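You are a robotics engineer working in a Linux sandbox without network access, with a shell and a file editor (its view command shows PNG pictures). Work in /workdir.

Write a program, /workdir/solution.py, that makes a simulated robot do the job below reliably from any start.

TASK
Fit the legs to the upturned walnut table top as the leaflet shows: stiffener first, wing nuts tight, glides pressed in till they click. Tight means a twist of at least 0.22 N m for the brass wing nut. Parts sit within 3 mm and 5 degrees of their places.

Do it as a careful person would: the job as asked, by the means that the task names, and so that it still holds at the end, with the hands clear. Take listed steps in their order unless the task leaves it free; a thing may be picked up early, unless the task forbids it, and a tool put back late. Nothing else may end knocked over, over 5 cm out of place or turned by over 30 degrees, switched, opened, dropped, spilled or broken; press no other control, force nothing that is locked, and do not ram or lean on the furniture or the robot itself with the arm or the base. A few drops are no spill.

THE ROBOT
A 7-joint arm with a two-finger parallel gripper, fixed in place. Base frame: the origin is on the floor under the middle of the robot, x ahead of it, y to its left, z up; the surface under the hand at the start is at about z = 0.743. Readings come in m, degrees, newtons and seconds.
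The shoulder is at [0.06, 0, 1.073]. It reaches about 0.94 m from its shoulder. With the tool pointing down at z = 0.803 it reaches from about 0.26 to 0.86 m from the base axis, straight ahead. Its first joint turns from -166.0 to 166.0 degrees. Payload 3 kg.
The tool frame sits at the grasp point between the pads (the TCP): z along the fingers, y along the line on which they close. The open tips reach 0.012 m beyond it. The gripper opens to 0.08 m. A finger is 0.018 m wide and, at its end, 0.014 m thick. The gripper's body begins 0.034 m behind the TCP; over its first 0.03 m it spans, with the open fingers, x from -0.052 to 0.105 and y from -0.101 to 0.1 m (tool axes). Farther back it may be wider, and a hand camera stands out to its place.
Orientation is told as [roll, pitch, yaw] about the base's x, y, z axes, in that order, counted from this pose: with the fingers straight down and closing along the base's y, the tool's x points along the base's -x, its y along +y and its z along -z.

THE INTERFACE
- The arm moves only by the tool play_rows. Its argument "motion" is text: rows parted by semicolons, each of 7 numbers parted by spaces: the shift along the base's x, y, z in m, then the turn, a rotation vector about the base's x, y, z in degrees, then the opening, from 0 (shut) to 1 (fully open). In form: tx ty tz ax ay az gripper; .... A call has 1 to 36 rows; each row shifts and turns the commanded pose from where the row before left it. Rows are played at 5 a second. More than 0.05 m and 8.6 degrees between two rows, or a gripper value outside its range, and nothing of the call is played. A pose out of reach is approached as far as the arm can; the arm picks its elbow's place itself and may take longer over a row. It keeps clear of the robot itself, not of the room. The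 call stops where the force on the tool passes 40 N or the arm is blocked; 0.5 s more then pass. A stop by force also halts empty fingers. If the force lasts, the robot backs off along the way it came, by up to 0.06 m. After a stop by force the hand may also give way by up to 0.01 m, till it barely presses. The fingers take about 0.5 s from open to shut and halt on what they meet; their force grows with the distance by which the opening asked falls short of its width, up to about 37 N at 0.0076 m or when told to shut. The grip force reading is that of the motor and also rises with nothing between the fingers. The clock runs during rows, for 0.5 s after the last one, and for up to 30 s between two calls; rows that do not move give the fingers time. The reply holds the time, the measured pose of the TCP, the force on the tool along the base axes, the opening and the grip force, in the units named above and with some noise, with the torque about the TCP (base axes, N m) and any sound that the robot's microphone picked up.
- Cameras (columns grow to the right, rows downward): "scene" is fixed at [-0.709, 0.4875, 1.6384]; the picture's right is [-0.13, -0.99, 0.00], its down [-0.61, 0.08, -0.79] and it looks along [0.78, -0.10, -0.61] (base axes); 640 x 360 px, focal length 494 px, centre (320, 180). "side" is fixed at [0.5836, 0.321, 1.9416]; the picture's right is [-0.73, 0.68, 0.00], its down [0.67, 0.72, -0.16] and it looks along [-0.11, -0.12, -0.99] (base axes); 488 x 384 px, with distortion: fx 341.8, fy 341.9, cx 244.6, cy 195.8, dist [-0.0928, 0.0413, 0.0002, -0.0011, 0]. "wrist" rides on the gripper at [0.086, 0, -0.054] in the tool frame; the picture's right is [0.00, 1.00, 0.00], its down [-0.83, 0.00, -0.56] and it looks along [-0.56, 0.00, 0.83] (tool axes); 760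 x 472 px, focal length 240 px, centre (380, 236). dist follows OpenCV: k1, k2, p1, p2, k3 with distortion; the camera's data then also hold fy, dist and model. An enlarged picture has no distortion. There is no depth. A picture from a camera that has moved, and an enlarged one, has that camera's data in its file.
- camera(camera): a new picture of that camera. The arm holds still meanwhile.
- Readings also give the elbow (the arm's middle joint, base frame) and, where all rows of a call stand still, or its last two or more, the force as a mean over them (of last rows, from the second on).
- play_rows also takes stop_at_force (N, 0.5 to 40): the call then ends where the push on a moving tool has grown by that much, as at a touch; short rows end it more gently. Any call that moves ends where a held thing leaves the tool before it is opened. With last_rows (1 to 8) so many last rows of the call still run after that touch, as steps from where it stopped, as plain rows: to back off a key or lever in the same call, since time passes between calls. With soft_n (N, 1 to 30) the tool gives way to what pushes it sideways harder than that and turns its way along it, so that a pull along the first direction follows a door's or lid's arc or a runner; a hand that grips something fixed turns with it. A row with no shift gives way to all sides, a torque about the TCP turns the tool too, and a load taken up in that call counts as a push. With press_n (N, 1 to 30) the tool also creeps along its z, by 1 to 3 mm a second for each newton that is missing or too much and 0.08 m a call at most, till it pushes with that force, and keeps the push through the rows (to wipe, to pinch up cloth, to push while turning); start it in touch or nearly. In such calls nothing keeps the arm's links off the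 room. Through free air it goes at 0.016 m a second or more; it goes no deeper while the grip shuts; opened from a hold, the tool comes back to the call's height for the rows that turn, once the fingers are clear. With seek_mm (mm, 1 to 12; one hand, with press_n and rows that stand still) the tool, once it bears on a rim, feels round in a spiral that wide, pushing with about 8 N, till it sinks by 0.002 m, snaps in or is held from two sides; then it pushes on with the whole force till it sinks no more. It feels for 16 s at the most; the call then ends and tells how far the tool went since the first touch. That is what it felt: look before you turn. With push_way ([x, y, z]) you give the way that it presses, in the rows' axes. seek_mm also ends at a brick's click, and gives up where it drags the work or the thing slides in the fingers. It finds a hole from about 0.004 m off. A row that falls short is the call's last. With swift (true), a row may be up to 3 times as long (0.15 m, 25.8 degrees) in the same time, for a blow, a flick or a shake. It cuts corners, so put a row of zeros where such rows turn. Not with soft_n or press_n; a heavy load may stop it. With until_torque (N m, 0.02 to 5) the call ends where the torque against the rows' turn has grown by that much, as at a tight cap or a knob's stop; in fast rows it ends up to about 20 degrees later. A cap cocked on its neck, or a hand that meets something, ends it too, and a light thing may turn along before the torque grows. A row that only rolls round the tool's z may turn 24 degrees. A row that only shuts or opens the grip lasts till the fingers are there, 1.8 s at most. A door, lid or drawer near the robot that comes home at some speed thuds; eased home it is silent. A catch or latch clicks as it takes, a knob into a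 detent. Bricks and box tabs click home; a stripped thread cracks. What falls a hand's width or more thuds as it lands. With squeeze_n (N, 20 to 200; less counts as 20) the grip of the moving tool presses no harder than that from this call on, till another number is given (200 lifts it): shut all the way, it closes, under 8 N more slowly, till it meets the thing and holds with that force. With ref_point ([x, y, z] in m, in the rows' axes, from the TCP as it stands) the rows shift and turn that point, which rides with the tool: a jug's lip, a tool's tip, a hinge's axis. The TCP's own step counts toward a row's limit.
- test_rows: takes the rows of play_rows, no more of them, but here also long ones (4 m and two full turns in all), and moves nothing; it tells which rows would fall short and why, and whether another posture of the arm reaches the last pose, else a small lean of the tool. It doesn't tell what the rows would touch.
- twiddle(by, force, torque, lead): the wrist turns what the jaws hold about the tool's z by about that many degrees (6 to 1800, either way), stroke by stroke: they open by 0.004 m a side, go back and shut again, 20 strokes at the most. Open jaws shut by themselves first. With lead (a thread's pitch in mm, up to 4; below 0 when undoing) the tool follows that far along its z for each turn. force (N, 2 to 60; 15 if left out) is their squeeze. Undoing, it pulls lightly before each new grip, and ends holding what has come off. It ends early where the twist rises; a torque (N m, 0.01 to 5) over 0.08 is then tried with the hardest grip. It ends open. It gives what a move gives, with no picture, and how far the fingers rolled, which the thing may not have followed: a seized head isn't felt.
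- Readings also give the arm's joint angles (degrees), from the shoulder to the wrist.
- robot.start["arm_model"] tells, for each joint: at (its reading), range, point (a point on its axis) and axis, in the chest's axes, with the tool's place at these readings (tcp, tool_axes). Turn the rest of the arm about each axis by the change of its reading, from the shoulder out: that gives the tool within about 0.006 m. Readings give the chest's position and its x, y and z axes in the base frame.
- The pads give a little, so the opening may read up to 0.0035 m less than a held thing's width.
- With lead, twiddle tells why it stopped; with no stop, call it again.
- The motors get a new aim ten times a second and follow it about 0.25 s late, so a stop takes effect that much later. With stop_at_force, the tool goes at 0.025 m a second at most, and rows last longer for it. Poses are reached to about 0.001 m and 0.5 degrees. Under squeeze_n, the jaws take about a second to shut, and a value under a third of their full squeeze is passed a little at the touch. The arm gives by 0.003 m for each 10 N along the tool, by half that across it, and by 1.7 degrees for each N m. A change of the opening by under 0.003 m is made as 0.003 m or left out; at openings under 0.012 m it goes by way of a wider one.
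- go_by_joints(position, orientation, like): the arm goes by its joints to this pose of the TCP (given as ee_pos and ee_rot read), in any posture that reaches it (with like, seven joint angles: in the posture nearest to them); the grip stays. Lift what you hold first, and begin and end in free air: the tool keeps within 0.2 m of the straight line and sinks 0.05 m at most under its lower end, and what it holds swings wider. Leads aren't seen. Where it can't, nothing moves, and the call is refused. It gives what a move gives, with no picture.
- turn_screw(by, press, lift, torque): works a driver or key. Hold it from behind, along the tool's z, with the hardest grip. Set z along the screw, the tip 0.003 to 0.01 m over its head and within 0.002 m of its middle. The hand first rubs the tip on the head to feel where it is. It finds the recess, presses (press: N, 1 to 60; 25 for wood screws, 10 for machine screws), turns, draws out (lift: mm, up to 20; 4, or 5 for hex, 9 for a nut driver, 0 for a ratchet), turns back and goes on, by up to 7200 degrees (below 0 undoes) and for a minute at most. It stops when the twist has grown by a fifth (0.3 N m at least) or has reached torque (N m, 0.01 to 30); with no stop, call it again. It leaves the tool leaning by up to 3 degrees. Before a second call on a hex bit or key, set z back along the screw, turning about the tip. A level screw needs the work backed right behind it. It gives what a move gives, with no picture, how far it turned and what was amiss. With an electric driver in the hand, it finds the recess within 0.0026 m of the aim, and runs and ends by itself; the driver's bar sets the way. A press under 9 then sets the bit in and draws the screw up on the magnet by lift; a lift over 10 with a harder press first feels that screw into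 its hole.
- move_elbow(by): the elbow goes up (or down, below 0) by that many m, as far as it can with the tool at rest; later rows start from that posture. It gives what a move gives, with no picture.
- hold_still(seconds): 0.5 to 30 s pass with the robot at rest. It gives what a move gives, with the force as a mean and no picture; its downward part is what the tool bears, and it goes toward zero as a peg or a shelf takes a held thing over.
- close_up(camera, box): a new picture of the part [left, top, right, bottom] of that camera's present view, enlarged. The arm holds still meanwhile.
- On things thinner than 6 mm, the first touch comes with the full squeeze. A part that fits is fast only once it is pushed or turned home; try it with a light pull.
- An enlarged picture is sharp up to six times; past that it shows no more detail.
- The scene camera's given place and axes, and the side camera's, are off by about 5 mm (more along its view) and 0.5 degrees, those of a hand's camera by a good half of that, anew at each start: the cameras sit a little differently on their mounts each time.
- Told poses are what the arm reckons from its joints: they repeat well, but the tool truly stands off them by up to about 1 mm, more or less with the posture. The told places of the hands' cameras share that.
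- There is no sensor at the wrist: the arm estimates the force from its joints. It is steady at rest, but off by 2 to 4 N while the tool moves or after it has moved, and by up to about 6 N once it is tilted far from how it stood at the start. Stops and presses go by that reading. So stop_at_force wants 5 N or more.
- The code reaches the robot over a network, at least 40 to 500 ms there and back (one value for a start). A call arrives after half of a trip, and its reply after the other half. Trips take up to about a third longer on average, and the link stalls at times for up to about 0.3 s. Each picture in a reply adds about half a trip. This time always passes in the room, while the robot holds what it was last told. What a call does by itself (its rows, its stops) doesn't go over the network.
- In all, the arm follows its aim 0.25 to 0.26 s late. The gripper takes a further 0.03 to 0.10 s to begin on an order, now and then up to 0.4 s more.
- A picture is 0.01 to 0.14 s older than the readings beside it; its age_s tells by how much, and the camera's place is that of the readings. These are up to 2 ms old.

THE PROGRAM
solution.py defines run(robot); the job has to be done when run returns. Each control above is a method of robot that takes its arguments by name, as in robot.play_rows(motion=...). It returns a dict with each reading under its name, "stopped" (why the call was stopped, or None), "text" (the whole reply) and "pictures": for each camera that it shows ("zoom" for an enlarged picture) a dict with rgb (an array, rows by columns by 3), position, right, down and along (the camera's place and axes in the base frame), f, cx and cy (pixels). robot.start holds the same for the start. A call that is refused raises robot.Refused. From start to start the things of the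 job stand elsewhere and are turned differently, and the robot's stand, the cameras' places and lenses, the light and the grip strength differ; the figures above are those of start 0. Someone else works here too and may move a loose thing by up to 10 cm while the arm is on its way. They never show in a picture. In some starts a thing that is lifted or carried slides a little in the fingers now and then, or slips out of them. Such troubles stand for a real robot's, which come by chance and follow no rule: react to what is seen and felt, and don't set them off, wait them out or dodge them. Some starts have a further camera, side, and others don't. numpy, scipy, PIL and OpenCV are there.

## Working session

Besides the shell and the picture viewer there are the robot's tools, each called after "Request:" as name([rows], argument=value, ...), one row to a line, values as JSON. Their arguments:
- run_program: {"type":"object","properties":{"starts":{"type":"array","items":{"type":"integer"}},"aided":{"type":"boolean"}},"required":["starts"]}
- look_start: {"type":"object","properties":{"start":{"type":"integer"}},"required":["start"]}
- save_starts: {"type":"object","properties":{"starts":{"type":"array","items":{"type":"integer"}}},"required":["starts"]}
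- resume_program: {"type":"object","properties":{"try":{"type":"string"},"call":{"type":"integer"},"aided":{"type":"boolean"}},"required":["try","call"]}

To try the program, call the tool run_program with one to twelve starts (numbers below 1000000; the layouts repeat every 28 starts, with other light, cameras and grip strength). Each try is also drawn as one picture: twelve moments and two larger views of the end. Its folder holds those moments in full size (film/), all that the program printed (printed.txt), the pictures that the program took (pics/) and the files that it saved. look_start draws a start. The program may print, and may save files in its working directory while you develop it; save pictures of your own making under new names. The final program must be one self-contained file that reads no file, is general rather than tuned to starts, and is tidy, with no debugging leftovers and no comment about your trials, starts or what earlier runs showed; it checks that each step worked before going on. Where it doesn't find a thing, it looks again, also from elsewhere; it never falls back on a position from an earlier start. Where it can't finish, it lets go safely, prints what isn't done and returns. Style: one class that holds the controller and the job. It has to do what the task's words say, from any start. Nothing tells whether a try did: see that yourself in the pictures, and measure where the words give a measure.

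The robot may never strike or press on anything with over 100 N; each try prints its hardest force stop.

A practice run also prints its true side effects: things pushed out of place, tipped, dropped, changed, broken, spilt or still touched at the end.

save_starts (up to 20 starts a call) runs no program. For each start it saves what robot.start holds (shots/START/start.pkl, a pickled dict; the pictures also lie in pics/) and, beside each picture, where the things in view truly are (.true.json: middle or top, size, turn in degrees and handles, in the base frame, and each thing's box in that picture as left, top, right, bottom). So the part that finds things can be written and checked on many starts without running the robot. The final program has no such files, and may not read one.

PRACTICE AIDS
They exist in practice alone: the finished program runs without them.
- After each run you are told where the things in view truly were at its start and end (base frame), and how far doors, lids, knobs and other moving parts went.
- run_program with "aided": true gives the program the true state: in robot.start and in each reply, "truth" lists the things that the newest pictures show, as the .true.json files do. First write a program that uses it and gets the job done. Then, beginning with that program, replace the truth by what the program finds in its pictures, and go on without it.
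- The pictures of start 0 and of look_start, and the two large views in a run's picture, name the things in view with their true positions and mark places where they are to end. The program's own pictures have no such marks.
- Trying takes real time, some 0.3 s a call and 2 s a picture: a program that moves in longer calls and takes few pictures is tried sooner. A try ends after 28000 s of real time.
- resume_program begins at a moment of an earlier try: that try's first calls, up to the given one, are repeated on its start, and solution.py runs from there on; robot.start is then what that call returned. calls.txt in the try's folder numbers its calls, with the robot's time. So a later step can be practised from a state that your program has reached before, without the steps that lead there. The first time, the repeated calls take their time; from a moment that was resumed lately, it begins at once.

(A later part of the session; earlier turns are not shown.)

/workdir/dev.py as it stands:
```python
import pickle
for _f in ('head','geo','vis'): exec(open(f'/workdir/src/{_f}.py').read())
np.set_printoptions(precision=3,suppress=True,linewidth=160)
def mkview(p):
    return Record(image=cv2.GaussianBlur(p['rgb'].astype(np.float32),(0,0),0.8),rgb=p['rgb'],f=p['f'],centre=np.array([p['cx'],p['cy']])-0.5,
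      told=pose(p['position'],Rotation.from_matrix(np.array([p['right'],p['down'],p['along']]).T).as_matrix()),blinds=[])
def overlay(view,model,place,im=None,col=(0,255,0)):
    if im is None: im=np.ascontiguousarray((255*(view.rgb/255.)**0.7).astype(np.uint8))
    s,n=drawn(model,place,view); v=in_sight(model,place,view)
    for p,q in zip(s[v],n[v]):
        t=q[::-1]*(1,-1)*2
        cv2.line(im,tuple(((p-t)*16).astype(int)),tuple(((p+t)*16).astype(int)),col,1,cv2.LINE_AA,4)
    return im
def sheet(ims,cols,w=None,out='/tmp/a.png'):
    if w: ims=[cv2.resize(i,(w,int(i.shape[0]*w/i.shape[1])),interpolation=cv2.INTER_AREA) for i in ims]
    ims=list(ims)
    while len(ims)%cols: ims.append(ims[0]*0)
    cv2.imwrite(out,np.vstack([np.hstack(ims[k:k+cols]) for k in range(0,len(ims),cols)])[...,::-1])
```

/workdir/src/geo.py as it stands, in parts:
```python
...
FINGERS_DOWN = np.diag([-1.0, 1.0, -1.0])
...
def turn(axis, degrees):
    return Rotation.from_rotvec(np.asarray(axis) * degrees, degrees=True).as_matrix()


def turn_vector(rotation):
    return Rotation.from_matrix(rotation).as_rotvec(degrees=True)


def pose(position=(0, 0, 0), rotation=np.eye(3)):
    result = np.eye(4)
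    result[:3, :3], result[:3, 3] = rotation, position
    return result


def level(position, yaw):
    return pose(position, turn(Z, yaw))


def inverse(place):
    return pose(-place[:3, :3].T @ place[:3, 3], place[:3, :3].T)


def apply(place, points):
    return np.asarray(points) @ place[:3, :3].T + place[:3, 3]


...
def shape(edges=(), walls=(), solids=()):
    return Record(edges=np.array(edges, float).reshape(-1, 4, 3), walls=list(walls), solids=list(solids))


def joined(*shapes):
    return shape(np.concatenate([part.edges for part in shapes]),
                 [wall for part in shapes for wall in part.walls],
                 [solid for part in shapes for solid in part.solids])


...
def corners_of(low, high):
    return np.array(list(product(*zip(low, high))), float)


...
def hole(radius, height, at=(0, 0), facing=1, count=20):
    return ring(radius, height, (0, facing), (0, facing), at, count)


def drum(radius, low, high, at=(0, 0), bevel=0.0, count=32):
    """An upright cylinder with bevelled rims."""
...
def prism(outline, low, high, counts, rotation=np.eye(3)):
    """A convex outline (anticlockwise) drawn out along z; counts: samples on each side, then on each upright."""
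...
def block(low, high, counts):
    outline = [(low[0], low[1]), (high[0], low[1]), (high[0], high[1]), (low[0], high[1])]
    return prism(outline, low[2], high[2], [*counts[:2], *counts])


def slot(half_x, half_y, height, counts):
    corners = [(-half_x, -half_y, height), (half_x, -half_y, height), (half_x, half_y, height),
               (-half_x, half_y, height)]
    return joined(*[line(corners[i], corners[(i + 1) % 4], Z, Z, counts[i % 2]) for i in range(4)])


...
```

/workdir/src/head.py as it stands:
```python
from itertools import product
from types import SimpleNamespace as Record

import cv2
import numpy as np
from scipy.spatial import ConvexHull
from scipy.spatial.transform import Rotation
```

View /tmp/a.png

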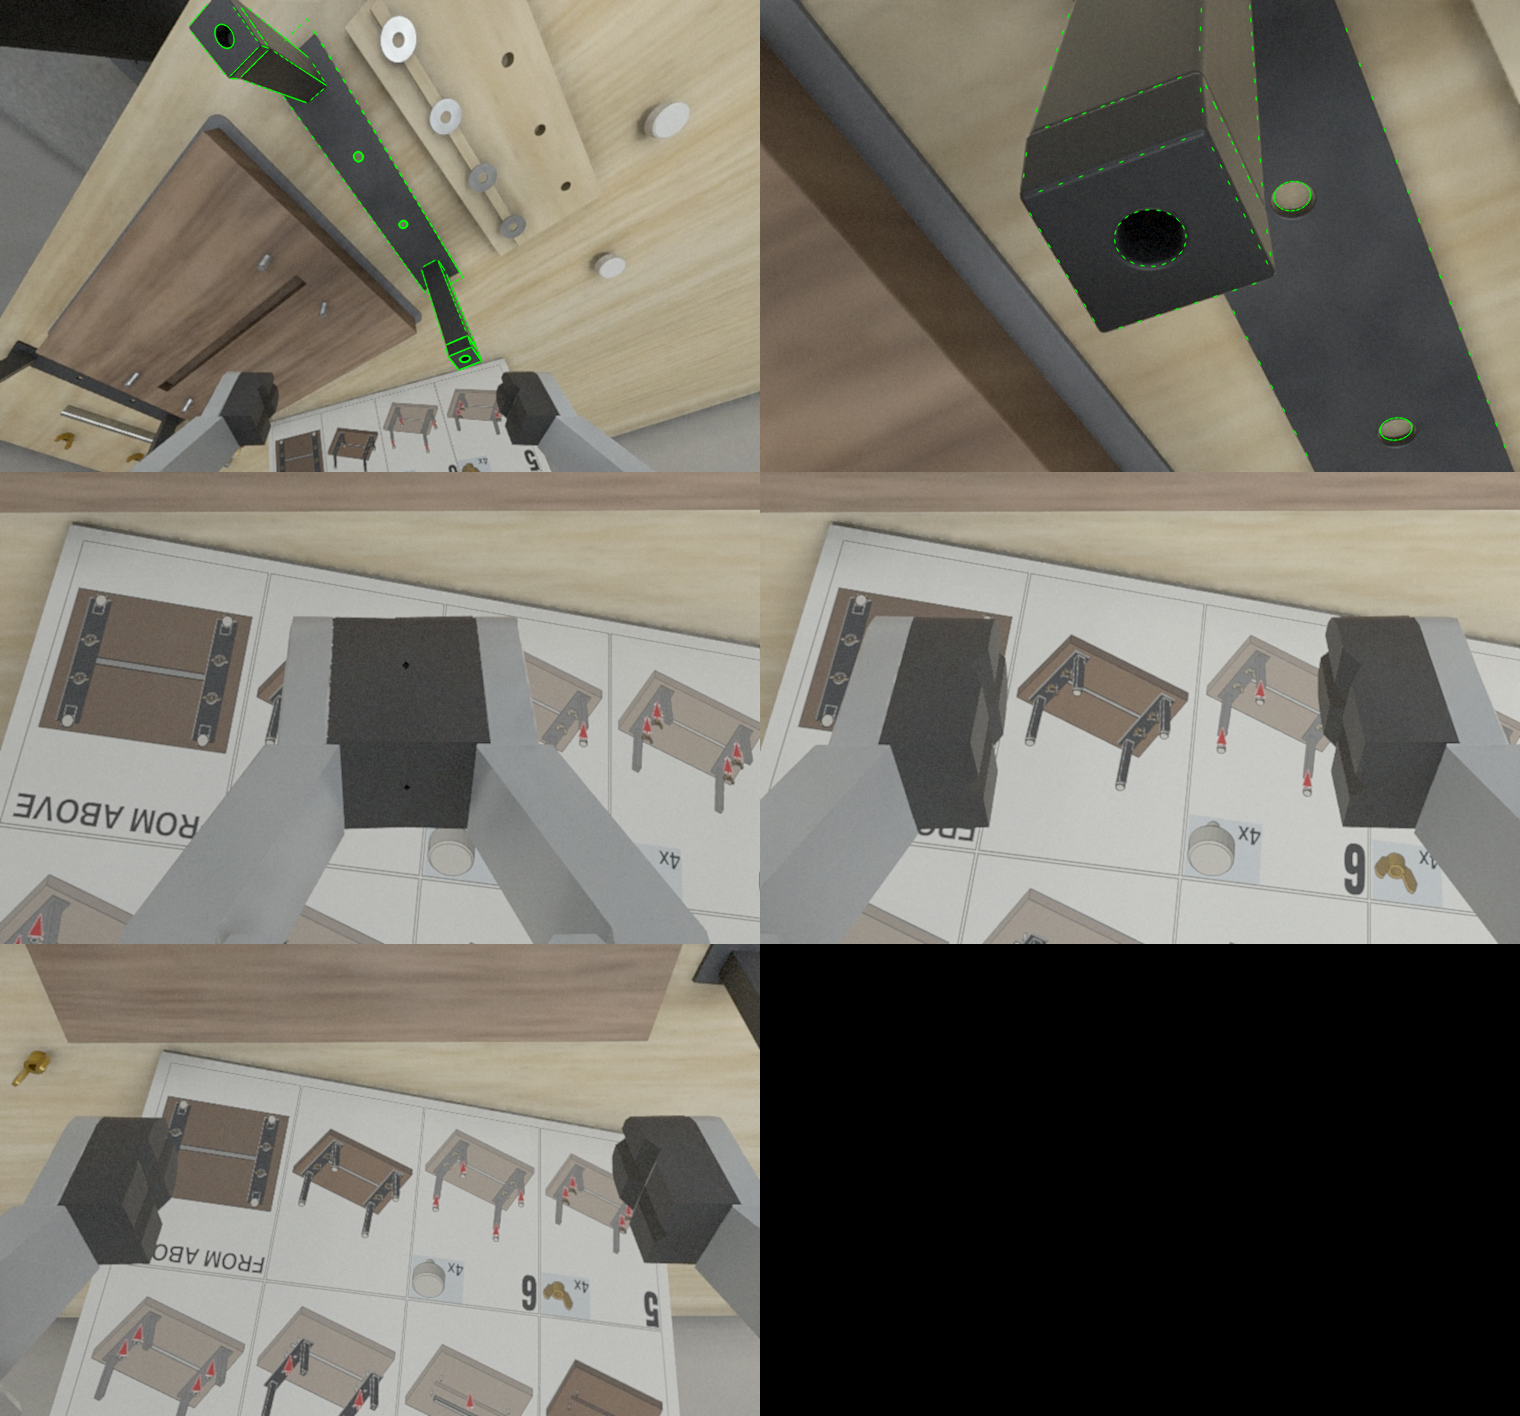

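```bash
cd /workdir
cat > src/parts.py <<'E'
# ---------------------------------------------------------------- the parts (m, each in its own axes)

STUDS = [np.array([x, y, 0.0]) for x in (-0.145, 0.145) for y in (-0.04, 0.04)]
STUD_HEIGHT, TOP_HEIGHT = 0.020, 0.030
PLATE, LEG_HEIGHT, LEG_SPAN = 0.004, 0.120, 0.126
WING = [(0.006, 0.0018), (0.0135, 0.0042), (0.0194, 0.013), (0.0177, 0.0198), (0.0119, 0.0202), (0.0061, 0.0099)]


def stud_shape(at=(0, 0), low=0.0):
    shank = drum(0.0039, low, STUD_HEIGHT - 0.001, at)
    return shape(hole(0.003, STUD_HEIGHT, at).edges, shank.walls, shank.solids)


def frame_shape():
    pieces = [block((-0.024, -0.137, 0), (0.024, 0.137, PLATE), (6, 30, 1))]
    slant = [(0.0973, PLATE), (0.1187, PLATE), (LEG_SPAN + 0.0107, 0.108), (LEG_SPAN - 0.0107, 0.108)]
    for side in (-1, 1):
        middle = np.array([0, side * LEG_SPAN, 0])
        pieces += [prism(slant, -0.0107, 0.0107, [3, 14, 3, 14, 3], turn(Z, 90 * side) @ turn(X, 90)),
                   block(middle + (-0.0107, -0.0107, 0.108), middle + (0.0107, 0.0107, LEG_HEIGHT), (8, 8, 2)),
                   hole(0.004, LEG_HEIGHT, middle[:2]), hole(0.005, PLATE, (0, side * 0.04))]
    return joined(*pieces)


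SHAPES = {
    "top": joined(slot(0.1522, 0.0076, 0, (60, 6)), slot(0.2, 0.1448, 0, (40, 30)),
                  *[stud_shape(stud[:2]) for stud in STUDS]),
    "stiffener": block((-0.15, -0.007, 0), (0.15, 0.007, 0.014), (40, 6, 6)),
    "frame": frame_shape(),
    "washer": joined(drum(0.012, 0, 0.002), hole(0.0043, 0.002), hole(0.0043, 0, facing=-1)),
    "nut": joined(drum(0.008, 0, 0.010), hole(0.0043, 0.010), hole(0.0043, 0, facing=-1),
                  *[prism(WING, -0.0018, 0.0018, [4] * 6 + [1], turn(Z, yaw) @ turn(X, 90)) for yaw in (0, 180)]),
    "glide": joined(drum(0.013, 0.010, 0.021, bevel=0.0012), drum(0.0037, 0, 0.0112, bevel=0.001, count=16)),
}


def finger_solids(width):
    """Both fingers in the tool's axes, a little enlarged but for their gripping faces."""
    pad = corners_of((-0.0098, 0.0, -0.0085), (0.0098, 0.0155, 0.013))
    shank = np.vstack([corners_of((-0.0105, 0.006, -0.006), (0.0105, 0.017, -0.005)),
                       corners_of((-0.012, 0.012, -0.046), (0.012, 0.036, -0.030))])
    return [(piece + (0, width / 2, 0)) * (1, side, 1) for piece in (pad, shank) for side in (-1, 1)]


E
cat > /tmp/exp.py <<'E'
import pickle,time
np.set_printoptions(precision=2,suppress=True,linewidth=200)
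class A:
    def __init__(self,robot):
        self.robot=robot; self.reading=robot.start; self.opening=1.0; self.log=[]
        self.mount=inverse(self.hand)@self.told(robot.start['pictures']['wrist'])
    @staticmethod
    def told(p): return pose(p['position'],Rotation.from_matrix(np.array([p['right'],p['down'],p['along']]).T).as_matrix())
    @property
    def hand(self): return pose(self.reading['ee_pos'],Rotation.from_euler('xyz',self.reading['ee_rot'],degrees=True).as_matrix()@FINGERS_DOWN)
    def rows(self,rows,**k):
        self.reading=self.robot.play_rows(motion=';'.join(' '.join('%.6f'%v for v in [*r,self.opening]) for r in rows),**k); return self.reading
    def err(self,T): return np.r_[T[:3,3]-self.hand[:3,3],turn_vector(T[:3,:3]@self.hand[:3,:3].T)]
    def go(self,T,step=0.04,rest=1,**k):
        e=self.err(T); n=int(max(1,np.ceil(np.linalg.norm(e[:3])/step),np.ceil(np.linalg.norm(e[3:])/8)))
        self.rows([e/n]*n+[np.zeros(6)]*rest,**k)
    def zoom(self,P,half,tag):
        q=apply(inverse(self.hand@self.mount),P); u=380+240*q[0]/q[2]; v=236+240*q[1]/q[2]
        u=np.clip(u,half*1.61,760-half*1.61); v=np.clip(v,half,472-half)
        r=self.robot.close_up(camera='wrist',box=[int(u-half*1.61),int(v-half),int(u+half*1.61),int(v+half)])
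        self.log.append((tag,r['pictures']['zoom'],self.hand,self.reading['gripper_width']))
def H(p,yaw,tilt=(0,0,0)): return pose(p,turn(tilt,1)@turn(Z,yaw)@FINGERS_DOWN)
def run(robot):
    c=A(robot)
    t=[t for t in robot.start['truth'] if 'top' in t['name']][0]
    T=level([*t['centre'][:2],0.77],t['yaw']); y0=t['yaw']+90
    c.log.append(('T',T,None,None))
    c.go(H(apply(T,[0,-0.05,0.25]),y0))
    P=apply(T,[0.0,0,0.0])
    for w in (0,0.5,1):
        c.opening=w; c.rows([np.zeros(6)]*4); c.zoom(c.hand[:3,3],[60,75,105][int(w*2)],'fingers')
    for sx in (1,-1):
        P=apply(T,[sx*0.145,0,0.01])
        for yaw in (-60,0,60,120):
            c.go(H(P+0.15*Z,y0+yaw),rest=2); c.zoom(P,75,'top')
        c.go(H(P+0.15*Z,y0+60))
        for e in ([20,0,0],[-20,0,0],[0,15,0]):
            c.go(H(P+0.15*Z,y0,T[:3,:3]@e),rest=2); c.zoom(P,75,'top')
        c.go(H(apply(T,[sx*0.125,0,0.06]),y0),rest=2); c.zoom(P,120,'top')
        c.go(H(P+0.15*Z,y0))
    pickle.dump(c.log,open('pics.pkl','wb'))
    rng=np.random.default_rng(0)
    for k in range(3):
        G=H(apply(T,[0.05,0.07,0.05])+rng.normal(size=3)*0.015,y0+rng.normal()*20)
        s=''
        for i in range(4):
            c.go(G,rest=0); s+=str(c.err(G)*[1e3,1e3,1e3,1,1,1])
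        print(s)
    G=H(apply(T,[0.0,0.07,0.03]),y0); c.go(G)
    def pr(t): print(t,(c.hand[2,3]-0.77)*1000,c.reading['force'],c.reading['torque'],c.reading['stopped'],c.reading['gripper_width'])
    c.opening=0.2; c.rows([np.zeros(6)]*4); pr('free')
    c.rows([[0,0,-.002,0,0,0]]*15,stop_at_force=6); pr('touch'); print(c.reading['text'][:400])
    c.rows([np.zeros(6)]*3); pr('zero')
    for i in range(4): c.rows([[0,0,-.001,0,0,0]]+[np.zeros(6)]*2); pr('down1')
    c.rows([np.zeros(6)]*3); pr('zero')
    for i in range(6): c.rows([[0,0,.001,0,0,0]]+[np.zeros(6)]*2); pr('up1')
    c.go(G)
    print(robot.test_rows(motion='0.6 0 0 0 0 0 1')['text'])
    print(robot.test_rows(motion='0.01 0 0 0 0 0 1'))
E
cat src/head.py src/geo.py src/parts.py src/vis.py /tmp/exp.py > solution.py
```

```text
(no output)
```

Request:
run_program(starts=[2,5,9,11], aided=true)

```text
start 2: the program ran to its end; ended at 87 s after 73 calls; force stops 1, the hardest at 40 N; side effects: none; picture: runs/006_start2/film.png
truly, at the start (base frame, m): steel stiffener middle [0.576, -0.378, 0.747], turned 8.0 degrees; steel leg frame middle [0.491, 0.252, 0.8], turned -96.0 degrees; steel leg frame middle [0.452, -0.293, 0.8], turned -89.0 degrees; wide washer middle [0.41, 0.332, 0.767], turned -90.0 degrees; wide washer middle [0.47, 0.332, 0.767], turned -90.0 degrees; wide washer middle [0.53, 0.332, 0.767], turned -90.0 degrees; wide washer middle [0.59, 0.332, 0.767], turned -90.0 degrees; brass wing nut middle [0.466, -0.502, 0.75], turned -39.0 degrees; white glide middle [0.71, 0.395, 0.75], turned 121.0 degrees; brass wing nut middle [0.589, -0.48, 0.75], turned -17.0 degrees; white glide middle [0.321, 0.309, 0.75], turned 0.0 degrees; brass wing nut middle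 [0.615, -0.302, 0.75], turned 90.0 degrees; white glide middle [0.346, 0.368, 0.75], turned -92.0 degrees; brass wing nut middle [0.691, -0.27, 0.75], turned 123.0 degrees; white glide middle [0.59, 0.471, 0.75], turned 146.0 degrees; walnut table top middle [0.5, -0.02, 0.766], turned -90.0 degrees
truly, at the end (base frame, m): steel stiffener middle [0.576, -0.378, 0.747], turned 8.0 degrees; steel leg frame middle [0.491, 0.252, 0.8], turned -96.0 degrees; steel leg frame middle [0.452, -0.293, 0.8], turned -89.0 degrees; wide washer middle [0.41, 0.332, 0.767], turned -90.0 degrees; wide washer middle [0.47, 0.332, 0.767], turned -90.0 degrees; wide washer middle [0.53, 0.332, 0.767], turned -90.0 degrees; wide washer middle [0.59, 0.332, 0.767], turned -90.0 degrees; brass wing nut middle [0.466, -0.502, 0.75], turned -39.0 degrees; white glide middle [0.71, 0.395, 0.75], turned 121.0 degrees; brass wing nut middle [0.589, -0.48, 0.75], turned -17.0 degrees; white glide middle [0.321, 0.309, 0.75], turned 0.0 degrees; brass wing nut middle [0.615, -0.302, 0.75], turned 90.0 degrees; white glide middle [0.346, 0.368, 0.75], turned -92.0 degrees; brass wing nut middle [0.691, -0.27, 0.75], turned 123.0 degrees; white glide middle [0.59, 0.471, 0.75], turned 146.0 degrees; walnut table top middle [0.5, -0.02, 0.766], turned -90.0 degrees
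arm is stretched; short by 0.307 m and 0.0 degrees; no clear posture reaches the last pose from here)
{'stopped': None, 'text': 'every row is in reach', 'every row is in reach': '', 'truth': [{'name': 'steel stiffener', 'centre': [0.576, -0.378, 0.747], 'size': [0.3, 0.014, 0.014], 'yaw': 8.0, 'tilt': 0, 'foot_top_z': [0.74, 0.754]}, {'name': 'steel leg frame', 'centre': [0.491, 0.252, 0.8], 'size': [0.048, 0.274, 0.12], 'yaw': -96.0, 'tilt': 0, 'foot_top_z': [0.74, 0.86]}, {'name': 'steel leg frame', 'centre': [0.452, -0.293, 0.8], 'size': [0.048, 0.274, 0.12], 'yaw': -89.0, 'tilt': 0, 'foot_top_z': [0.74, 0.86]}, {'name': 'wide washer', 'centre': [0.41, 0.332, 0.767], 'size': [0.024, 0.024, 0.002], 'yaw': -90.0, 'tilt': 0, 'foot_top_z': [0.766, 0.768]}, {'name': 'wide washer', 'centre': [0.47, 0.332, 0.767], 'size': [0.024, 0.024, 0.002], 'yaw': -90.0, 'tilt': 0, 'foot_top_z': [0.766, 0.768]}, {'name': 'wide washer', 'centre': [0.53, 0.332, 0.767], 'size': [0.024, 0.024, 0.002], 'yaw': -90.0, 'tilt': 0, 'foot_top_z': [0.766, 0.768]}, {'name': 'wide washer', 'centre': [0.59, 0.332, 0.767], 'size': [0.024, 0.024, 0.002], 'yaw': -90.0, 'tilt': 0, 'foot_top_z': [0.766, 0.768]}, {'name': 'brass wing nut', 'centre': [0.466, -0.502, 0.75], 'size': [0.039, 0.016, 0.021], 'yaw': -39.0, 'tilt': 0, 'foot_top_z': [0.74, 0.761]}, {'name': 'white glide', 'centre': [0.71, 0.395, 0.75], 'size': [0.026, 0.026, 0.021], 'yaw': 121.0, 'tilt': 0, 'foot_top_z': [0.74, 0.761]}, {'name': 'brass wing nut', 'centre': [0.589, -0.48, 0.75], 'size': [0.039, 0.016, 0.021], 'yaw': -17.0, 'tilt': 0, 'foot_top_z': [0.74, 0.761]}, {'name': 'white glide', 'centre': [0.321, 0.309, 0.75], 'size': [0.026, 0.026, 0.021], 'yaw': 0.0, 'tilt': 0, 'foot_top_z': [0.74, 0.761]}, {'name': 'brass wing nut', 'centre':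 [0.615, -0.302, 0.75], 'size': [0.039, 0.016, 0.021], 'yaw': 90.0, 'tilt': 0, 'foot_top_z': [0.74, 0.761]}, {'name': 'white glide', 'centre': [0.346, 0.368, 0.75], 'size': [0.026, 0.026, 0.021], 'yaw': -92.0, 'tilt': 0, 'foot_top_z': [0.74, 0.761]}, {'name': 'brass wing nut', 'centre': [0.691, -0.27, 0.75], 'size': [0.039, 0.016, 0.021], 'yaw': 123.0, 'tilt': 0, 'foot_top_z': [0.74, 0.761]}, {'name': 'white glide', 'centre': [0.59, 0.471, 0.75], 'size': [0.026, 0.026, 0.021], 'yaw': 146.0, 'tilt': 0, 'foot_top_z': [0.74, 0.761]}, {'name': 'walnut table top', 'centre': [0.5, -0.02, 0.766], 'size': [0.4, 0.29, 0.047], 'yaw': -90.0, 'tilt': 0, 'foot_top_z': [0.743, 0.79]}], 'pictures': {}}

start 5: the program ran to its end; ended at 89 s after 73 calls; force stops 0; side effects: none; picture: runs/006_start5/film.png
truly, at the start (base frame, m): steel stiffener middle [0.585, -0.062, 0.747], turned -48.0 degrees; steel leg frame middle [0.332, 0.562, 0.8], turned -48.0 degrees; steel leg frame middle [0.684, 0.103, 0.8], turned -44.0 degrees; wide washer middle [0.16, 0.511, 0.767], turned -44.0 degrees; wide washer middle [0.201, 0.555, 0.767], turned -44.0 degrees; wide washer middle [0.243, 0.598, 0.767], turned -44.0 degrees; wide washer middle [0.284, 0.642, 0.767], turned -44.0 degrees; brass wing nut middle [0.725, 0.036, 0.75], turned -129.0 degrees; white glide middle [0.184, 0.414, 0.75], turned 150.0 degrees; brass wing nut middle [0.885, 0.105, 0.75], turned 118.0 degrees; white glide middle [0.111, 0.658, 0.75], turned 148.0 degrees; brass wing nut middle [0.749, -0.121, 0.75], turned 72.0 degrees; white glide middle [0.065, 0.495, 0.75], turned -138.0 degrees; brass wing nut middle [0.814, 0.064, 0.75], turned -176.0 degrees; white glide middle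 [0.283, 0.753, 0.75], turned 38.0 degrees; walnut table top middle [0.474, 0.304, 0.766], turned -45.0 degrees
truly, at the end (base frame, m): steel stiffener middle [0.585, -0.062, 0.747], turned -48.0 degrees; steel leg frame middle [0.332, 0.562, 0.8], turned -48.0 degrees; steel leg frame middle [0.684, 0.103, 0.8], turned -44.0 degrees; wide washer middle [0.16, 0.511, 0.767], turned -44.0 degrees; wide washer middle [0.201, 0.555, 0.767], turned -44.0 degrees; wide washer middle [0.243, 0.598, 0.767], turned -44.0 degrees; wide washer middle [0.284, 0.642, 0.767], turned -44.0 degrees; brass wing nut middle [0.725, 0.036, 0.75], turned -129.0 degrees; white glide middle [0.184, 0.414, 0.75], turned 150.0 degrees; brass wing nut middle [0.885, 0.105, 0.75], turned 118.0 degrees; white glide middle [0.111, 0.658, 0.75], turned 148.0 degrees; brass wing nut middle [0.749, -0.121, 0.75], turned 72.0 degrees; white glide middle [0.065, 0.495, 0.75], turned -138.0 degrees; brass wing nut middle [0.814, 0.064, 0.75], turned -176.0 degrees; white glide middle [0.283, 0.753, 0.75], turned 38.0 degrees; walnut table top middle [0.474, 0.304, 0.766], turned -45.0 degrees
hed; short by 0.341 m and 0.0 degrees; no clear posture reaches the last pose from here)
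{'stopped': None, 'text': 'every row is in reach', 'every row is in reach': '', 'truth': [{'name': 'steel stiffener', 'centre': [0.585, -0.062, 0.747], 'size': [0.3, 0.014, 0.014], 'yaw': -48.0, 'tilt': 0, 'foot_top_z': [0.74, 0.754]}, {'name': 'steel leg frame', 'centre': [0.332, 0.562, 0.8], 'size': [0.048, 0.274, 0.12], 'yaw': -48.0, 'tilt': 0, 'foot_top_z': [0.74, 0.86]}, {'name': 'steel leg frame', 'centre': [0.684, 0.103, 0.8], 'size': [0.048, 0.274, 0.12], 'yaw': -44.0, 'tilt': 0, 'foot_top_z': [0.74, 0.86]}, {'name': 'wide washer', 'centre': [0.16, 0.511, 0.767], 'size': [0.024, 0.024, 0.002], 'yaw': -44.0, 'tilt': 0, 'foot_top_z': [0.766, 0.768]}, {'name': 'wide washer', 'centre': [0.201, 0.555, 0.767], 'size': [0.024, 0.024, 0.002], 'yaw': -44.0, 'tilt': 0, 'foot_top_z': [0.766, 0.768]}, {'name': 'wide washer', 'centre': [0.243, 0.598, 0.767], 'size': [0.024, 0.024, 0.002], 'yaw': -44.0, 'tilt': 0, 'foot_top_z': [0.766, 0.768]}, {'name': 'wide washer', 'centre': [0.284, 0.642, 0.767], 'size': [0.024, 0.024, 0.002], 'yaw': -44.0, 'tilt': 0, 'foot_top_z': [0.766, 0.768]}, {'name': 'brass wing nut', 'centre': [0.725, 0.036, 0.75], 'size': [0.039, 0.016, 0.021], 'yaw': -129.0, 'tilt': 0, 'foot_top_z': [0.74, 0.761]}, {'name': 'white glide', 'centre': [0.184, 0.414, 0.75], 'size': [0.026, 0.026, 0.021], 'yaw': 150.0, 'tilt': 0, 'foot_top_z': [0.74, 0.761]}, {'name': 'brass wing nut', 'centre': [0.885, 0.105, 0.75], 'size': [0.039, 0.016, 0.021], 'yaw': 118.0, 'tilt': 0, 'foot_top_z': [0.74, 0.761]}, {'name': 'white glide', 'centre': [0.111, 0.658, 0.75], 'size': [0.026, 0.026, 0.021], 'yaw': 148.0, 'tilt': 0, 'foot_top_z': [0.74, 0.761]}, {'name': 'brass wing nut', 'centre': [0.749, -0.121, 0.75], 'size': [0.039, 0.016, 0.021], 'yaw': 72.0, 'tilt': 0, 'foot_top_z':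 [0.74, 0.761]}, {'name': 'white glide', 'centre': [0.065, 0.495, 0.75], 'size': [0.026, 0.026, 0.021], 'yaw': -138.0, 'tilt': 0, 'foot_top_z': [0.74, 0.761]}, {'name': 'brass wing nut', 'centre': [0.814, 0.064, 0.75], 'size': [0.039, 0.016, 0.021], 'yaw': -176.0, 'tilt': 0, 'foot_top_z': [0.74, 0.761]}, {'name': 'white glide', 'centre': [0.283, 0.753, 0.75], 'size': [0.026, 0.026, 0.021], 'yaw': 38.0, 'tilt': 180, 'foot_top_z': [0.74, 0.761]}, {'name': 'walnut table top', 'centre': [0.474, 0.304, 0.766], 'size': [0.4, 0.29, 0.047], 'yaw': -45.0, 'tilt': 0, 'foot_top_z': [0.743, 0.79]}], 'pictures': {}}

start 9: the program ran to its end; ended at 96 s after 73 calls; force stops 0; side effects: none; picture: runs/006_start9/film.png
truly, at the start (base frame, m): steel stiffener middle [0.569, -0.309, 0.747], turned -2.0 degrees; steel leg frame middle [0.6, 0.292, 0.8], turned -92.0 degrees; steel leg frame middle [0.66, -0.24, 0.8], turned -94.0 degrees; wide washer middle [0.539, 0.402, 0.767], turned -89.0 degrees; wide washer middle [0.599, 0.403, 0.767], turned -89.0 degrees; wide washer middle [0.659, 0.404, 0.767], turned -89.0 degrees; wide washer middle [0.719, 0.405, 0.767], turned -89.0 degrees; brass wing nut middle [0.753, -0.386, 0.75], turned -131.0 degrees; white glide middle [0.432, 0.403, 0.75], turned 158.0 degrees; brass wing nut middle [0.547, -0.381, 0.75], turned 170.0 degrees; white glide middle [0.428, 0.301, 0.75], turned -91.0 degrees; brass wing nut middle [0.664, -0.363, 0.75], turned 105.0 degrees; white glide middle [0.448, 0.53, 0.75], turned -18.0 degrees; brass wing nut middle [0.423, -0.423, 0.75], turned -172.0 degrees; white glide middle [0.855, 0.355, 0.75], turned -73.0 degrees; walnut table top middle [0.6, 0.03, 0.766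], turned -90.0 degrees
truly, at the end (base frame, m): steel stiffener middle [0.569, -0.309, 0.747], turned -2.0 degrees; steel leg frame middle [0.6, 0.292, 0.8], turned -92.0 degrees; steel leg frame middle [0.66, -0.24, 0.8], turned -94.0 degrees; wide washer middle [0.539, 0.402, 0.767], turned -89.0 degrees; wide washer middle [0.599, 0.403, 0.767], turned -89.0 degrees; wide washer middle [0.659, 0.404, 0.767], turned -89.0 degrees; wide washer middle [0.719, 0.405, 0.767], turned -89.0 degrees; brass wing nut middle [0.753, -0.386, 0.75], turned -131.0 degrees; white glide middle [0.432, 0.403, 0.75], turned 158.0 degrees; brass wing nut middle [0.547, -0.381, 0.75], turned 170.0 degrees; white glide middle [0.428, 0.301, 0.75], turned -91.0 degrees; brass wing nut middle [0.664, -0.363, 0.75], turned 105.0 degrees; white glide middle [0.448, 0.53, 0.75], turned -18.0 degrees; brass wing nut middle [0.423, -0.423, 0.75], turned -172.0 degrees; white glide middle [0.855, 0.355, 0.75], turned -73.0 degrees; walnut table top middle [0.6, 0.03, 0.766], turned -90.0 degrees
tretched; short by 0.406 m and 0.0 degrees; no clear posture reaches the last pose from here)
{'stopped': None, 'text': 'every row is in reach', 'every row is in reach': '', 'truth': [{'name': 'steel stiffener', 'centre': [0.569, -0.309, 0.747], 'size': [0.3, 0.014, 0.014], 'yaw': -2.0, 'tilt': 0, 'foot_top_z': [0.74, 0.754]}, {'name': 'steel leg frame', 'centre': [0.6, 0.292, 0.8], 'size': [0.048, 0.274, 0.12], 'yaw': -92.0, 'tilt': 0, 'foot_top_z': [0.74, 0.86]}, {'name': 'steel leg frame', 'centre': [0.66, -0.24, 0.8], 'size': [0.048, 0.274, 0.12], 'yaw': -94.0, 'tilt': 0, 'foot_top_z': [0.74, 0.86]}, {'name': 'wide washer', 'centre': [0.539, 0.402, 0.767], 'size': [0.024, 0.024, 0.002], 'yaw':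 -89.0, 'tilt': 0, 'foot_top_z': [0.766, 0.768]}, {'name': 'wide washer', 'centre': [0.599, 0.403, 0.767], 'size': [0.024, 0.024, 0.002], 'yaw': -89.0, 'tilt': 0, 'foot_top_z': [0.766, 0.768]}, {'name': 'wide washer', 'centre': [0.659, 0.404, 0.767], 'size': [0.024, 0.024, 0.002], 'yaw': -89.0, 'tilt': 0, 'foot_top_z': [0.766, 0.768]}, {'name': 'wide washer', 'centre': [0.719, 0.405, 0.767], 'size': [0.024, 0.024, 0.002], 'yaw': -89.0, 'tilt': 0, 'foot_top_z': [0.766, 0.768]}, {'name': 'brass wing nut', 'centre': [0.753, -0.386, 0.75], 'size': [0.039, 0.016, 0.021], 'yaw': -131.0, 'tilt': 0, 'foot_top_z': [0.74, 0.761]}, {'name': 'white glide', 'centre': [0.432, 0.403, 0.75], 'size': [0.026, 0.026, 0.021], 'yaw': 158.0, 'tilt': 0, 'foot_top_z': [0.74, 0.761]}, {'name': 'brass wing nut', 'centre': [0.547, -0.381, 0.75], 'size': [0.039, 0.016, 0.021], 'yaw': 170.0, 'tilt': 0, 'foot_top_z': [0.74, 0.761]}, {'name': 'white glide', 'centre': [0.428, 0.301, 0.75], 'size': [0.026, 0.026, 0.021], 'yaw': -91.0, 'tilt': 0, 'foot_top_z': [0.74, 0.761]}, {'name': 'brass wing nut', 'centre': [0.664, -0.363, 0.75], 'size': [0.039, 0.016, 0.021], 'yaw': 105.0, 'tilt': 0, 'foot_top_z': [0.74, 0.761]}, {'name': 'white glide', 'centre': [0.448, 0.53, 0.75], 'size': [0.026, 0.026, 0.021], 'yaw': -18.0, 'tilt': 0, 'foot_top_z': [0.74, 0.761]}, {'name': 'brass wing nut', 'centre': [0.423, -0.423, 0.75], 'size': [0.039, 0.016, 0.021], 'yaw': -172.0, 'tilt': 0, 'foot_top_z': [0.74, 0.761]}, {'name': 'white glide', 'centre': [0.855, 0.355, 0.75], 'size': [0.026, 0.026, 0.021], 'yaw': -73.0, 'tilt': 0, 'foot_top_z': [0.74, 0.761]}, {'name': 'walnut table top', 'centre': [0.6, 0.03, 0.766], 'size': [0.4, 0.29, 0.047], 'yaw': -90.0, 'tilt': 0, 'foot_top_z': [0.743, 0.79]}], 'pictures': {}}

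start 11: the program ran to its end; ended at 89 s after 73 calls; force stops 0; side effects: none; picture: runs/006_start11/film.png
truly, at the start (base frame, m): steel stiffener middle [0.691, 0.235, 0.747], turned 45.0 degrees; steel leg frame middle [0.25, 0.686, 0.8], turned -43.0 degrees; steel leg frame middle [0.584, 0.246, 0.8], turned -40.0 degrees; wide washer middle [0.126, 0.666, 0.767], turned -45.0 degrees; wide washer middle [0.168, 0.708, 0.767], turned -45.0 degrees; wide washer middle [0.211, 0.751, 0.767], turned -45.0 degrees; wide washer middle [0.253, 0.793, 0.767], turned -45.0 degrees; brass wing nut middle [0.672, 0.033, 0.75], turned -172.0 degrees; white glide middle [0.297, 0.837, 0.75], turned -138.0 degrees; brass wing nut middle [0.81, 0.235, 0.75], turned 12.0 degrees; white glide middle [0.004, 0.785, 0.75], turned -133.0 degrees; brass wing nut middle [0.791, 0.179, 0.75], turned -70.0 degrees; white glide middle [0.038, 0.641, 0.75], turned 40.0 degrees; brass wing nut middle [0.634, 0.089, 0.75], turned 127.0 degrees; white glide middle [0.062, 0.577, 0.75], turned -178.0 degrees; walnut table top middle [0.439, 0.481, 0.766], turned -45.0 degrees
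truly, at the end (base frame, m): steel stiffener middle [0.691, 0.235, 0.747], turned 45.0 degrees; steel leg frame middle [0.25, 0.686, 0.8], turned -43.0 degrees; steel leg frame middle [0.584, 0.246, 0.8], turned -40.0 degrees; wide washer middle [0.126, 0.666, 0.767], turned -45.0 degrees; wide washer middle [0.168, 0.708, 0.767], turned -45.0 degrees; wide washer middle [0.211, 0.751, 0.767], turned -45.0 degrees; wide washer middle [0.253, 0.793, 0.767], turned -45.0 degrees; white glide middle [0.297, 0.837, 0.75], turned -138.0 degrees; white glide middle [0.004, 0.785, 0.75], turned -133.0 degrees; white glide middle [0.038, 0.641, 0.75], turned 40.0 degrees; white glide middle [0.062, 0.577, 0.75], turned -178.0 degrees; walnut table top middle [0.439, 0.481, 0.766], turned -45.0 degrees; leaflet middle [0.714, 0.664, 0.873], turned -58.0 degrees; fittings holder middle [0.17, 0.749, 0.753], turned -45.0 degrees
tretched; short by 0.424 m and 0.0 degrees; no clear posture reaches the last pose from here)
{'stopped': None, 'text': 'every row is in reach', 'every row is in reach': '', 'truth': [{'name': 'steel stiffener', 'centre': [0.691, 0.235, 0.747], 'size': [0.3, 0.014, 0.014], 'yaw': 45.0, 'tilt': 0, 'foot_top_z': [0.74, 0.754]}, {'name': 'steel leg frame', 'centre': [0.25, 0.686, 0.8], 'size': [0.048, 0.274, 0.12], 'yaw': -43.0, 'tilt': 0, 'foot_top_z': [0.74, 0.86]}, {'name': 'steel leg frame', 'centre': [0.584, 0.246, 0.8], 'size': [0.048, 0.274, 0.12], 'yaw': -40.0, 'tilt': 0, 'foot_top_z': [0.74, 0.86]}, {'name': 'wide washer', 'centre': [0.126, 0.666, 0.767], 'size': [0.024, 0.024, 0.002], 'yaw': -45.0, 'tilt': 0, 'foot_top_z': [0.766, 0.768]}, {'name': 'wide washer', 'centre': [0.168, 0.708, 0.767], 'size': [0.024, 0.024, 0.002], 'yaw': -45.0, 'tilt':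 0, 'foot_top_z': [0.766, 0.768]}, {'name': 'wide washer', 'centre': [0.211, 0.751, 0.767], 'size': [0.024, 0.024, 0.002], 'yaw': -45.0, 'tilt': 0, 'foot_top_z': [0.766, 0.768]}, {'name': 'wide washer', 'centre': [0.253, 0.793, 0.767], 'size': [0.024, 0.024, 0.002], 'yaw': -45.0, 'tilt': 0, 'foot_top_z': [0.766, 0.768]}, {'name': 'brass wing nut', 'centre': [0.672, 0.033, 0.75], 'size': [0.039, 0.016, 0.021], 'yaw': -172.0, 'tilt': 0, 'foot_top_z': [0.74, 0.761]}, {'name': 'white glide', 'centre': [0.297, 0.837, 0.75], 'size': [0.026, 0.026, 0.021], 'yaw': -138.0, 'tilt': 0, 'foot_top_z': [0.74, 0.761]}, {'name': 'brass wing nut', 'centre': [0.81, 0.235, 0.75], 'size': [0.039, 0.016, 0.021], 'yaw': 12.0, 'tilt': 0, 'foot_top_z': [0.74, 0.761]}, {'name': 'white glide', 'centre': [0.004, 0.785, 0.75], 'size': [0.026, 0.026, 0.021], 'yaw': -133.0, 'tilt': 0, 'foot_top_z': [0.74, 0.761]}, {'name': 'brass wing nut', 'centre': [0.791, 0.179, 0.75], 'size': [0.039, 0.016, 0.021], 'yaw': -70.0, 'tilt': 0, 'foot_top_z': [0.74, 0.761]}, {'name': 'white glide', 'centre': [0.038, 0.641, 0.75], 'size': [0.026, 0.026, 0.021], 'yaw': 40.0, 'tilt': 0, 'foot_top_z': [0.74, 0.761]}, {'name': 'brass wing nut', 'centre': [0.634, 0.089, 0.75], 'size': [0.039, 0.016, 0.021], 'yaw': 127.0, 'tilt': 0, 'foot_top_z': [0.74, 0.761]}, {'name': 'white glide', 'centre': [0.062, 0.577, 0.75], 'size': [0.026, 0.026, 0.021], 'yaw': -178.0, 'tilt': 0, 'foot_top_z': [0.74, 0.761]}, {'name': 'walnut table top', 'centre': [0.439, 0.481, 0.766], 'size': [0.4, 0.29, 0.047], 'yaw': -45.0, 'tilt': 0, 'foot_top_z': [0.743, 0.79]}], 'pictures': {}}
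```

```bash
cd /workdir; cut -c1-330 runs/006_start2/printed.txt | head -n -1; head -4 runs/006_start9/printed.txt | cut -c1-250; grep -E "^(touch|down1|zero|up1)" runs/006_start9/printed.txt | cut -c1-120
```

```text
[-0.71  0.62  0.01 -0.1  -0.1  -0.  ][-0.01 -0.38 -0.09  0.    0.    0.1 ][-0.01 -0.38 -0.09  0.    0.    0.1 ][-0.01 -0.38 -0.09  0.    0.    0.1 ]
[ 0.66  1.52  0.36  0.09  0.03 -0.26][ 0.06 -0.68  0.26  0.09  0.03 -0.16][-0.24 -0.28 -0.24  0.    0.    0.34][-0.34 -0.28 -0.54  0.    0.   -0.16]
[0.54 0.32 0.65 0.   0.   0.33][-0.26 -0.08 -0.45  0.    0.   -0.37][-0.26  0.02 -0.35  0.    0.    0.23][ 0.24  0.32  0.35  0.    0.   -0.37]
free 30.00000000000003 [-0.8, 1.0, 0.0] [-0.1, -0.15, 0.13] None 0.016
touch 13.599999999999945 [-0.7, 0.4, -0.6] [-0.03, -0.07, 0.08] stopped in row 10: the force on the tool passed its limit at 40 N (the readings are from after the stop); the commanded pose is now the measured one 0.016
clock: 71.6
ee_pos: [0.5702, -0.02, 0.7836]
ee_rot: [0.1, 0.0, -0.3]
force: [-0.7, 0.4, -0.6]
torque: [-0.03, -0.07, 0.08]
gripper_width: 0.016
finger_force: 0.1
joint angles: [-16.8, 26.6, 12.4, 133.5, -15.1, 21.2, 8.8]
elbow: [0.2689, -0.045, 1.3198]
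joints allow a turn about the tool's z of: [160.0, -250.0]
chest position: [-0.0, -0.0001, 1.0729]
chest axes: [[1.0, 0.0, 0.0], [0.0, 1.0, 0.0], [
zero 13.499999999999957 [-0.8, 0.6, -0.3] [-0.05, -0.03, 0.08] None 0.016
down1 13.499999999999957 [-1.5, 0.5, 2.0] [-0.07, -0.07, 0.06] None 0.016
down1 13.499999999999957 [-2.3, 0.5, 4.4] [-0.11, 0.0, 0.07] None 0.016
down1 13.499999999999957 [-3.2, 0.5, 7.0] [-0.08, 0.01, 0.04] None 0.016
down1 13.499999999999957 [-4.2, 0.6, 9.7] [-0.13, 0.02, 0.06] None 0.016
zero 13.499999999999957 [-4.3, 0.5, 9.4] [-0.1, 0.01, 0.04] None 0.016
up1 13.499999999999957 [-3.2, 0.6, 6.9] [-0.1, 0.0, 0.02] None 0.016
up1 13.499999999999957 [-2.3, 0.6, 4.4] [-0.1, -0.03, 0.03] None 0.016
up1 13.499999999999957 [-1.5, 0.6, 2.3] [-0.07, -0.05, 0.05] None 0.016
up1 13.499999999999957 [-0.7, 0.4, -0.5] [-0.04, -0.04, 0.07] None 0.016
up1 14.499999999999957 [-0.6, 0.9, 0.4] [-0.1, -0.01, 0.04] None 0.016
up1 15.499999999999957 [-0.4, 1.1, 0.5] [-0.11, -0.01, 0.06] None 0.016
would fall short: row 1 (row 1: the arm is stretched; short by 0.307 m and 0.0 degrees; no clear posture reaches the last pose from here)
[-1.21 -0.28  0.51 -0.09 -0.2   0.2 ][ 0.29  1.12 -0.59  0.    0.   -0.3 ][ 0.49 -0.08  0.71  0.    0.    0.3 ][-0.51 -0.08 -0.59  0.    0.   -0.3 ]
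[ 0.66 -0.18 -0.24  0.16  0.16  0.04][-0.44 -0.28  0.86  0.09  0.03  0.24][-0.44  0.42 -0.04 -0.22  0.03 -0.26][ 0.36  0.52 -0.24 -0.16  0.16 -0.16]
[-0.36 -0.18  0.45  0.   -0.3   0.63][ 0.14 -0.48 -0.85  0.1   0.2  -0.47][0.14 0.52 0.45 0.1  0.1  0.13][ 0.04 -0.68 -0.75  0.1   0.1   0.13]
free 29.49999999999997 [-1.4, -0.3, 1.3] [-0.01, -0.14, -0.14] None 0.0159
touch 14.000000000000012 [-1.9, 0.6, 1.8] [-0.07, -0.29, -0.02] stopped in row 11: the force on the tool changed by as m
zero 14.000000000000012 [-1.8, 0.4, 1.5] [-0.04, -0.32, -0.01] None 0.0159
down1 14.000000000000012 [-2.5, 0.6, 3.9] [-0.08, -0.33, -0.03] None 0.0159
down1 14.000000000000012 [-3.5, 0.4, 5.9] [-0.08, -0.34, -0.04] None 0.0159
down1 14.000000000000012 [-4.4, 0.5, 8.2] [-0.1, -0.33, -0.02] None 0.0159
down1 14.000000000000012 [-5.1, 0.4, 10.5] [-0.09, -0.32, -0.02] None 0.0159
zero 14.000000000000012 [-5.2, 0.4, 10.2] [-0.09, -0.33, -0.03] None 0.0159
up1 14.000000000000012 [-4.3, 0.4, 8.1] [-0.08, -0.33, -0.02] None 0.0159
up1 14.000000000000012 [-3.2, 0.7, 5.8] [-0.11, -0.31, -0.03] None 0.0159
up1 14.000000000000012 [-2.3, 0.4, 3.9] [-0.07, -0.31, -0.02] None 0.0159
up1 14.000000000000012 [-1.9, 0.5, 1.5] [-0.06, -0.29, -0.02] None 0.0159
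up1 15.29999999999998 [-1.3, 0.6, 1.0] [-0.02, -0.27, -0.04] None 0.0159
up1 16.199999999999992 [-1.6, 0.5, 0.7] [-0.01, -0.3, -0.06] None 0.0159
```

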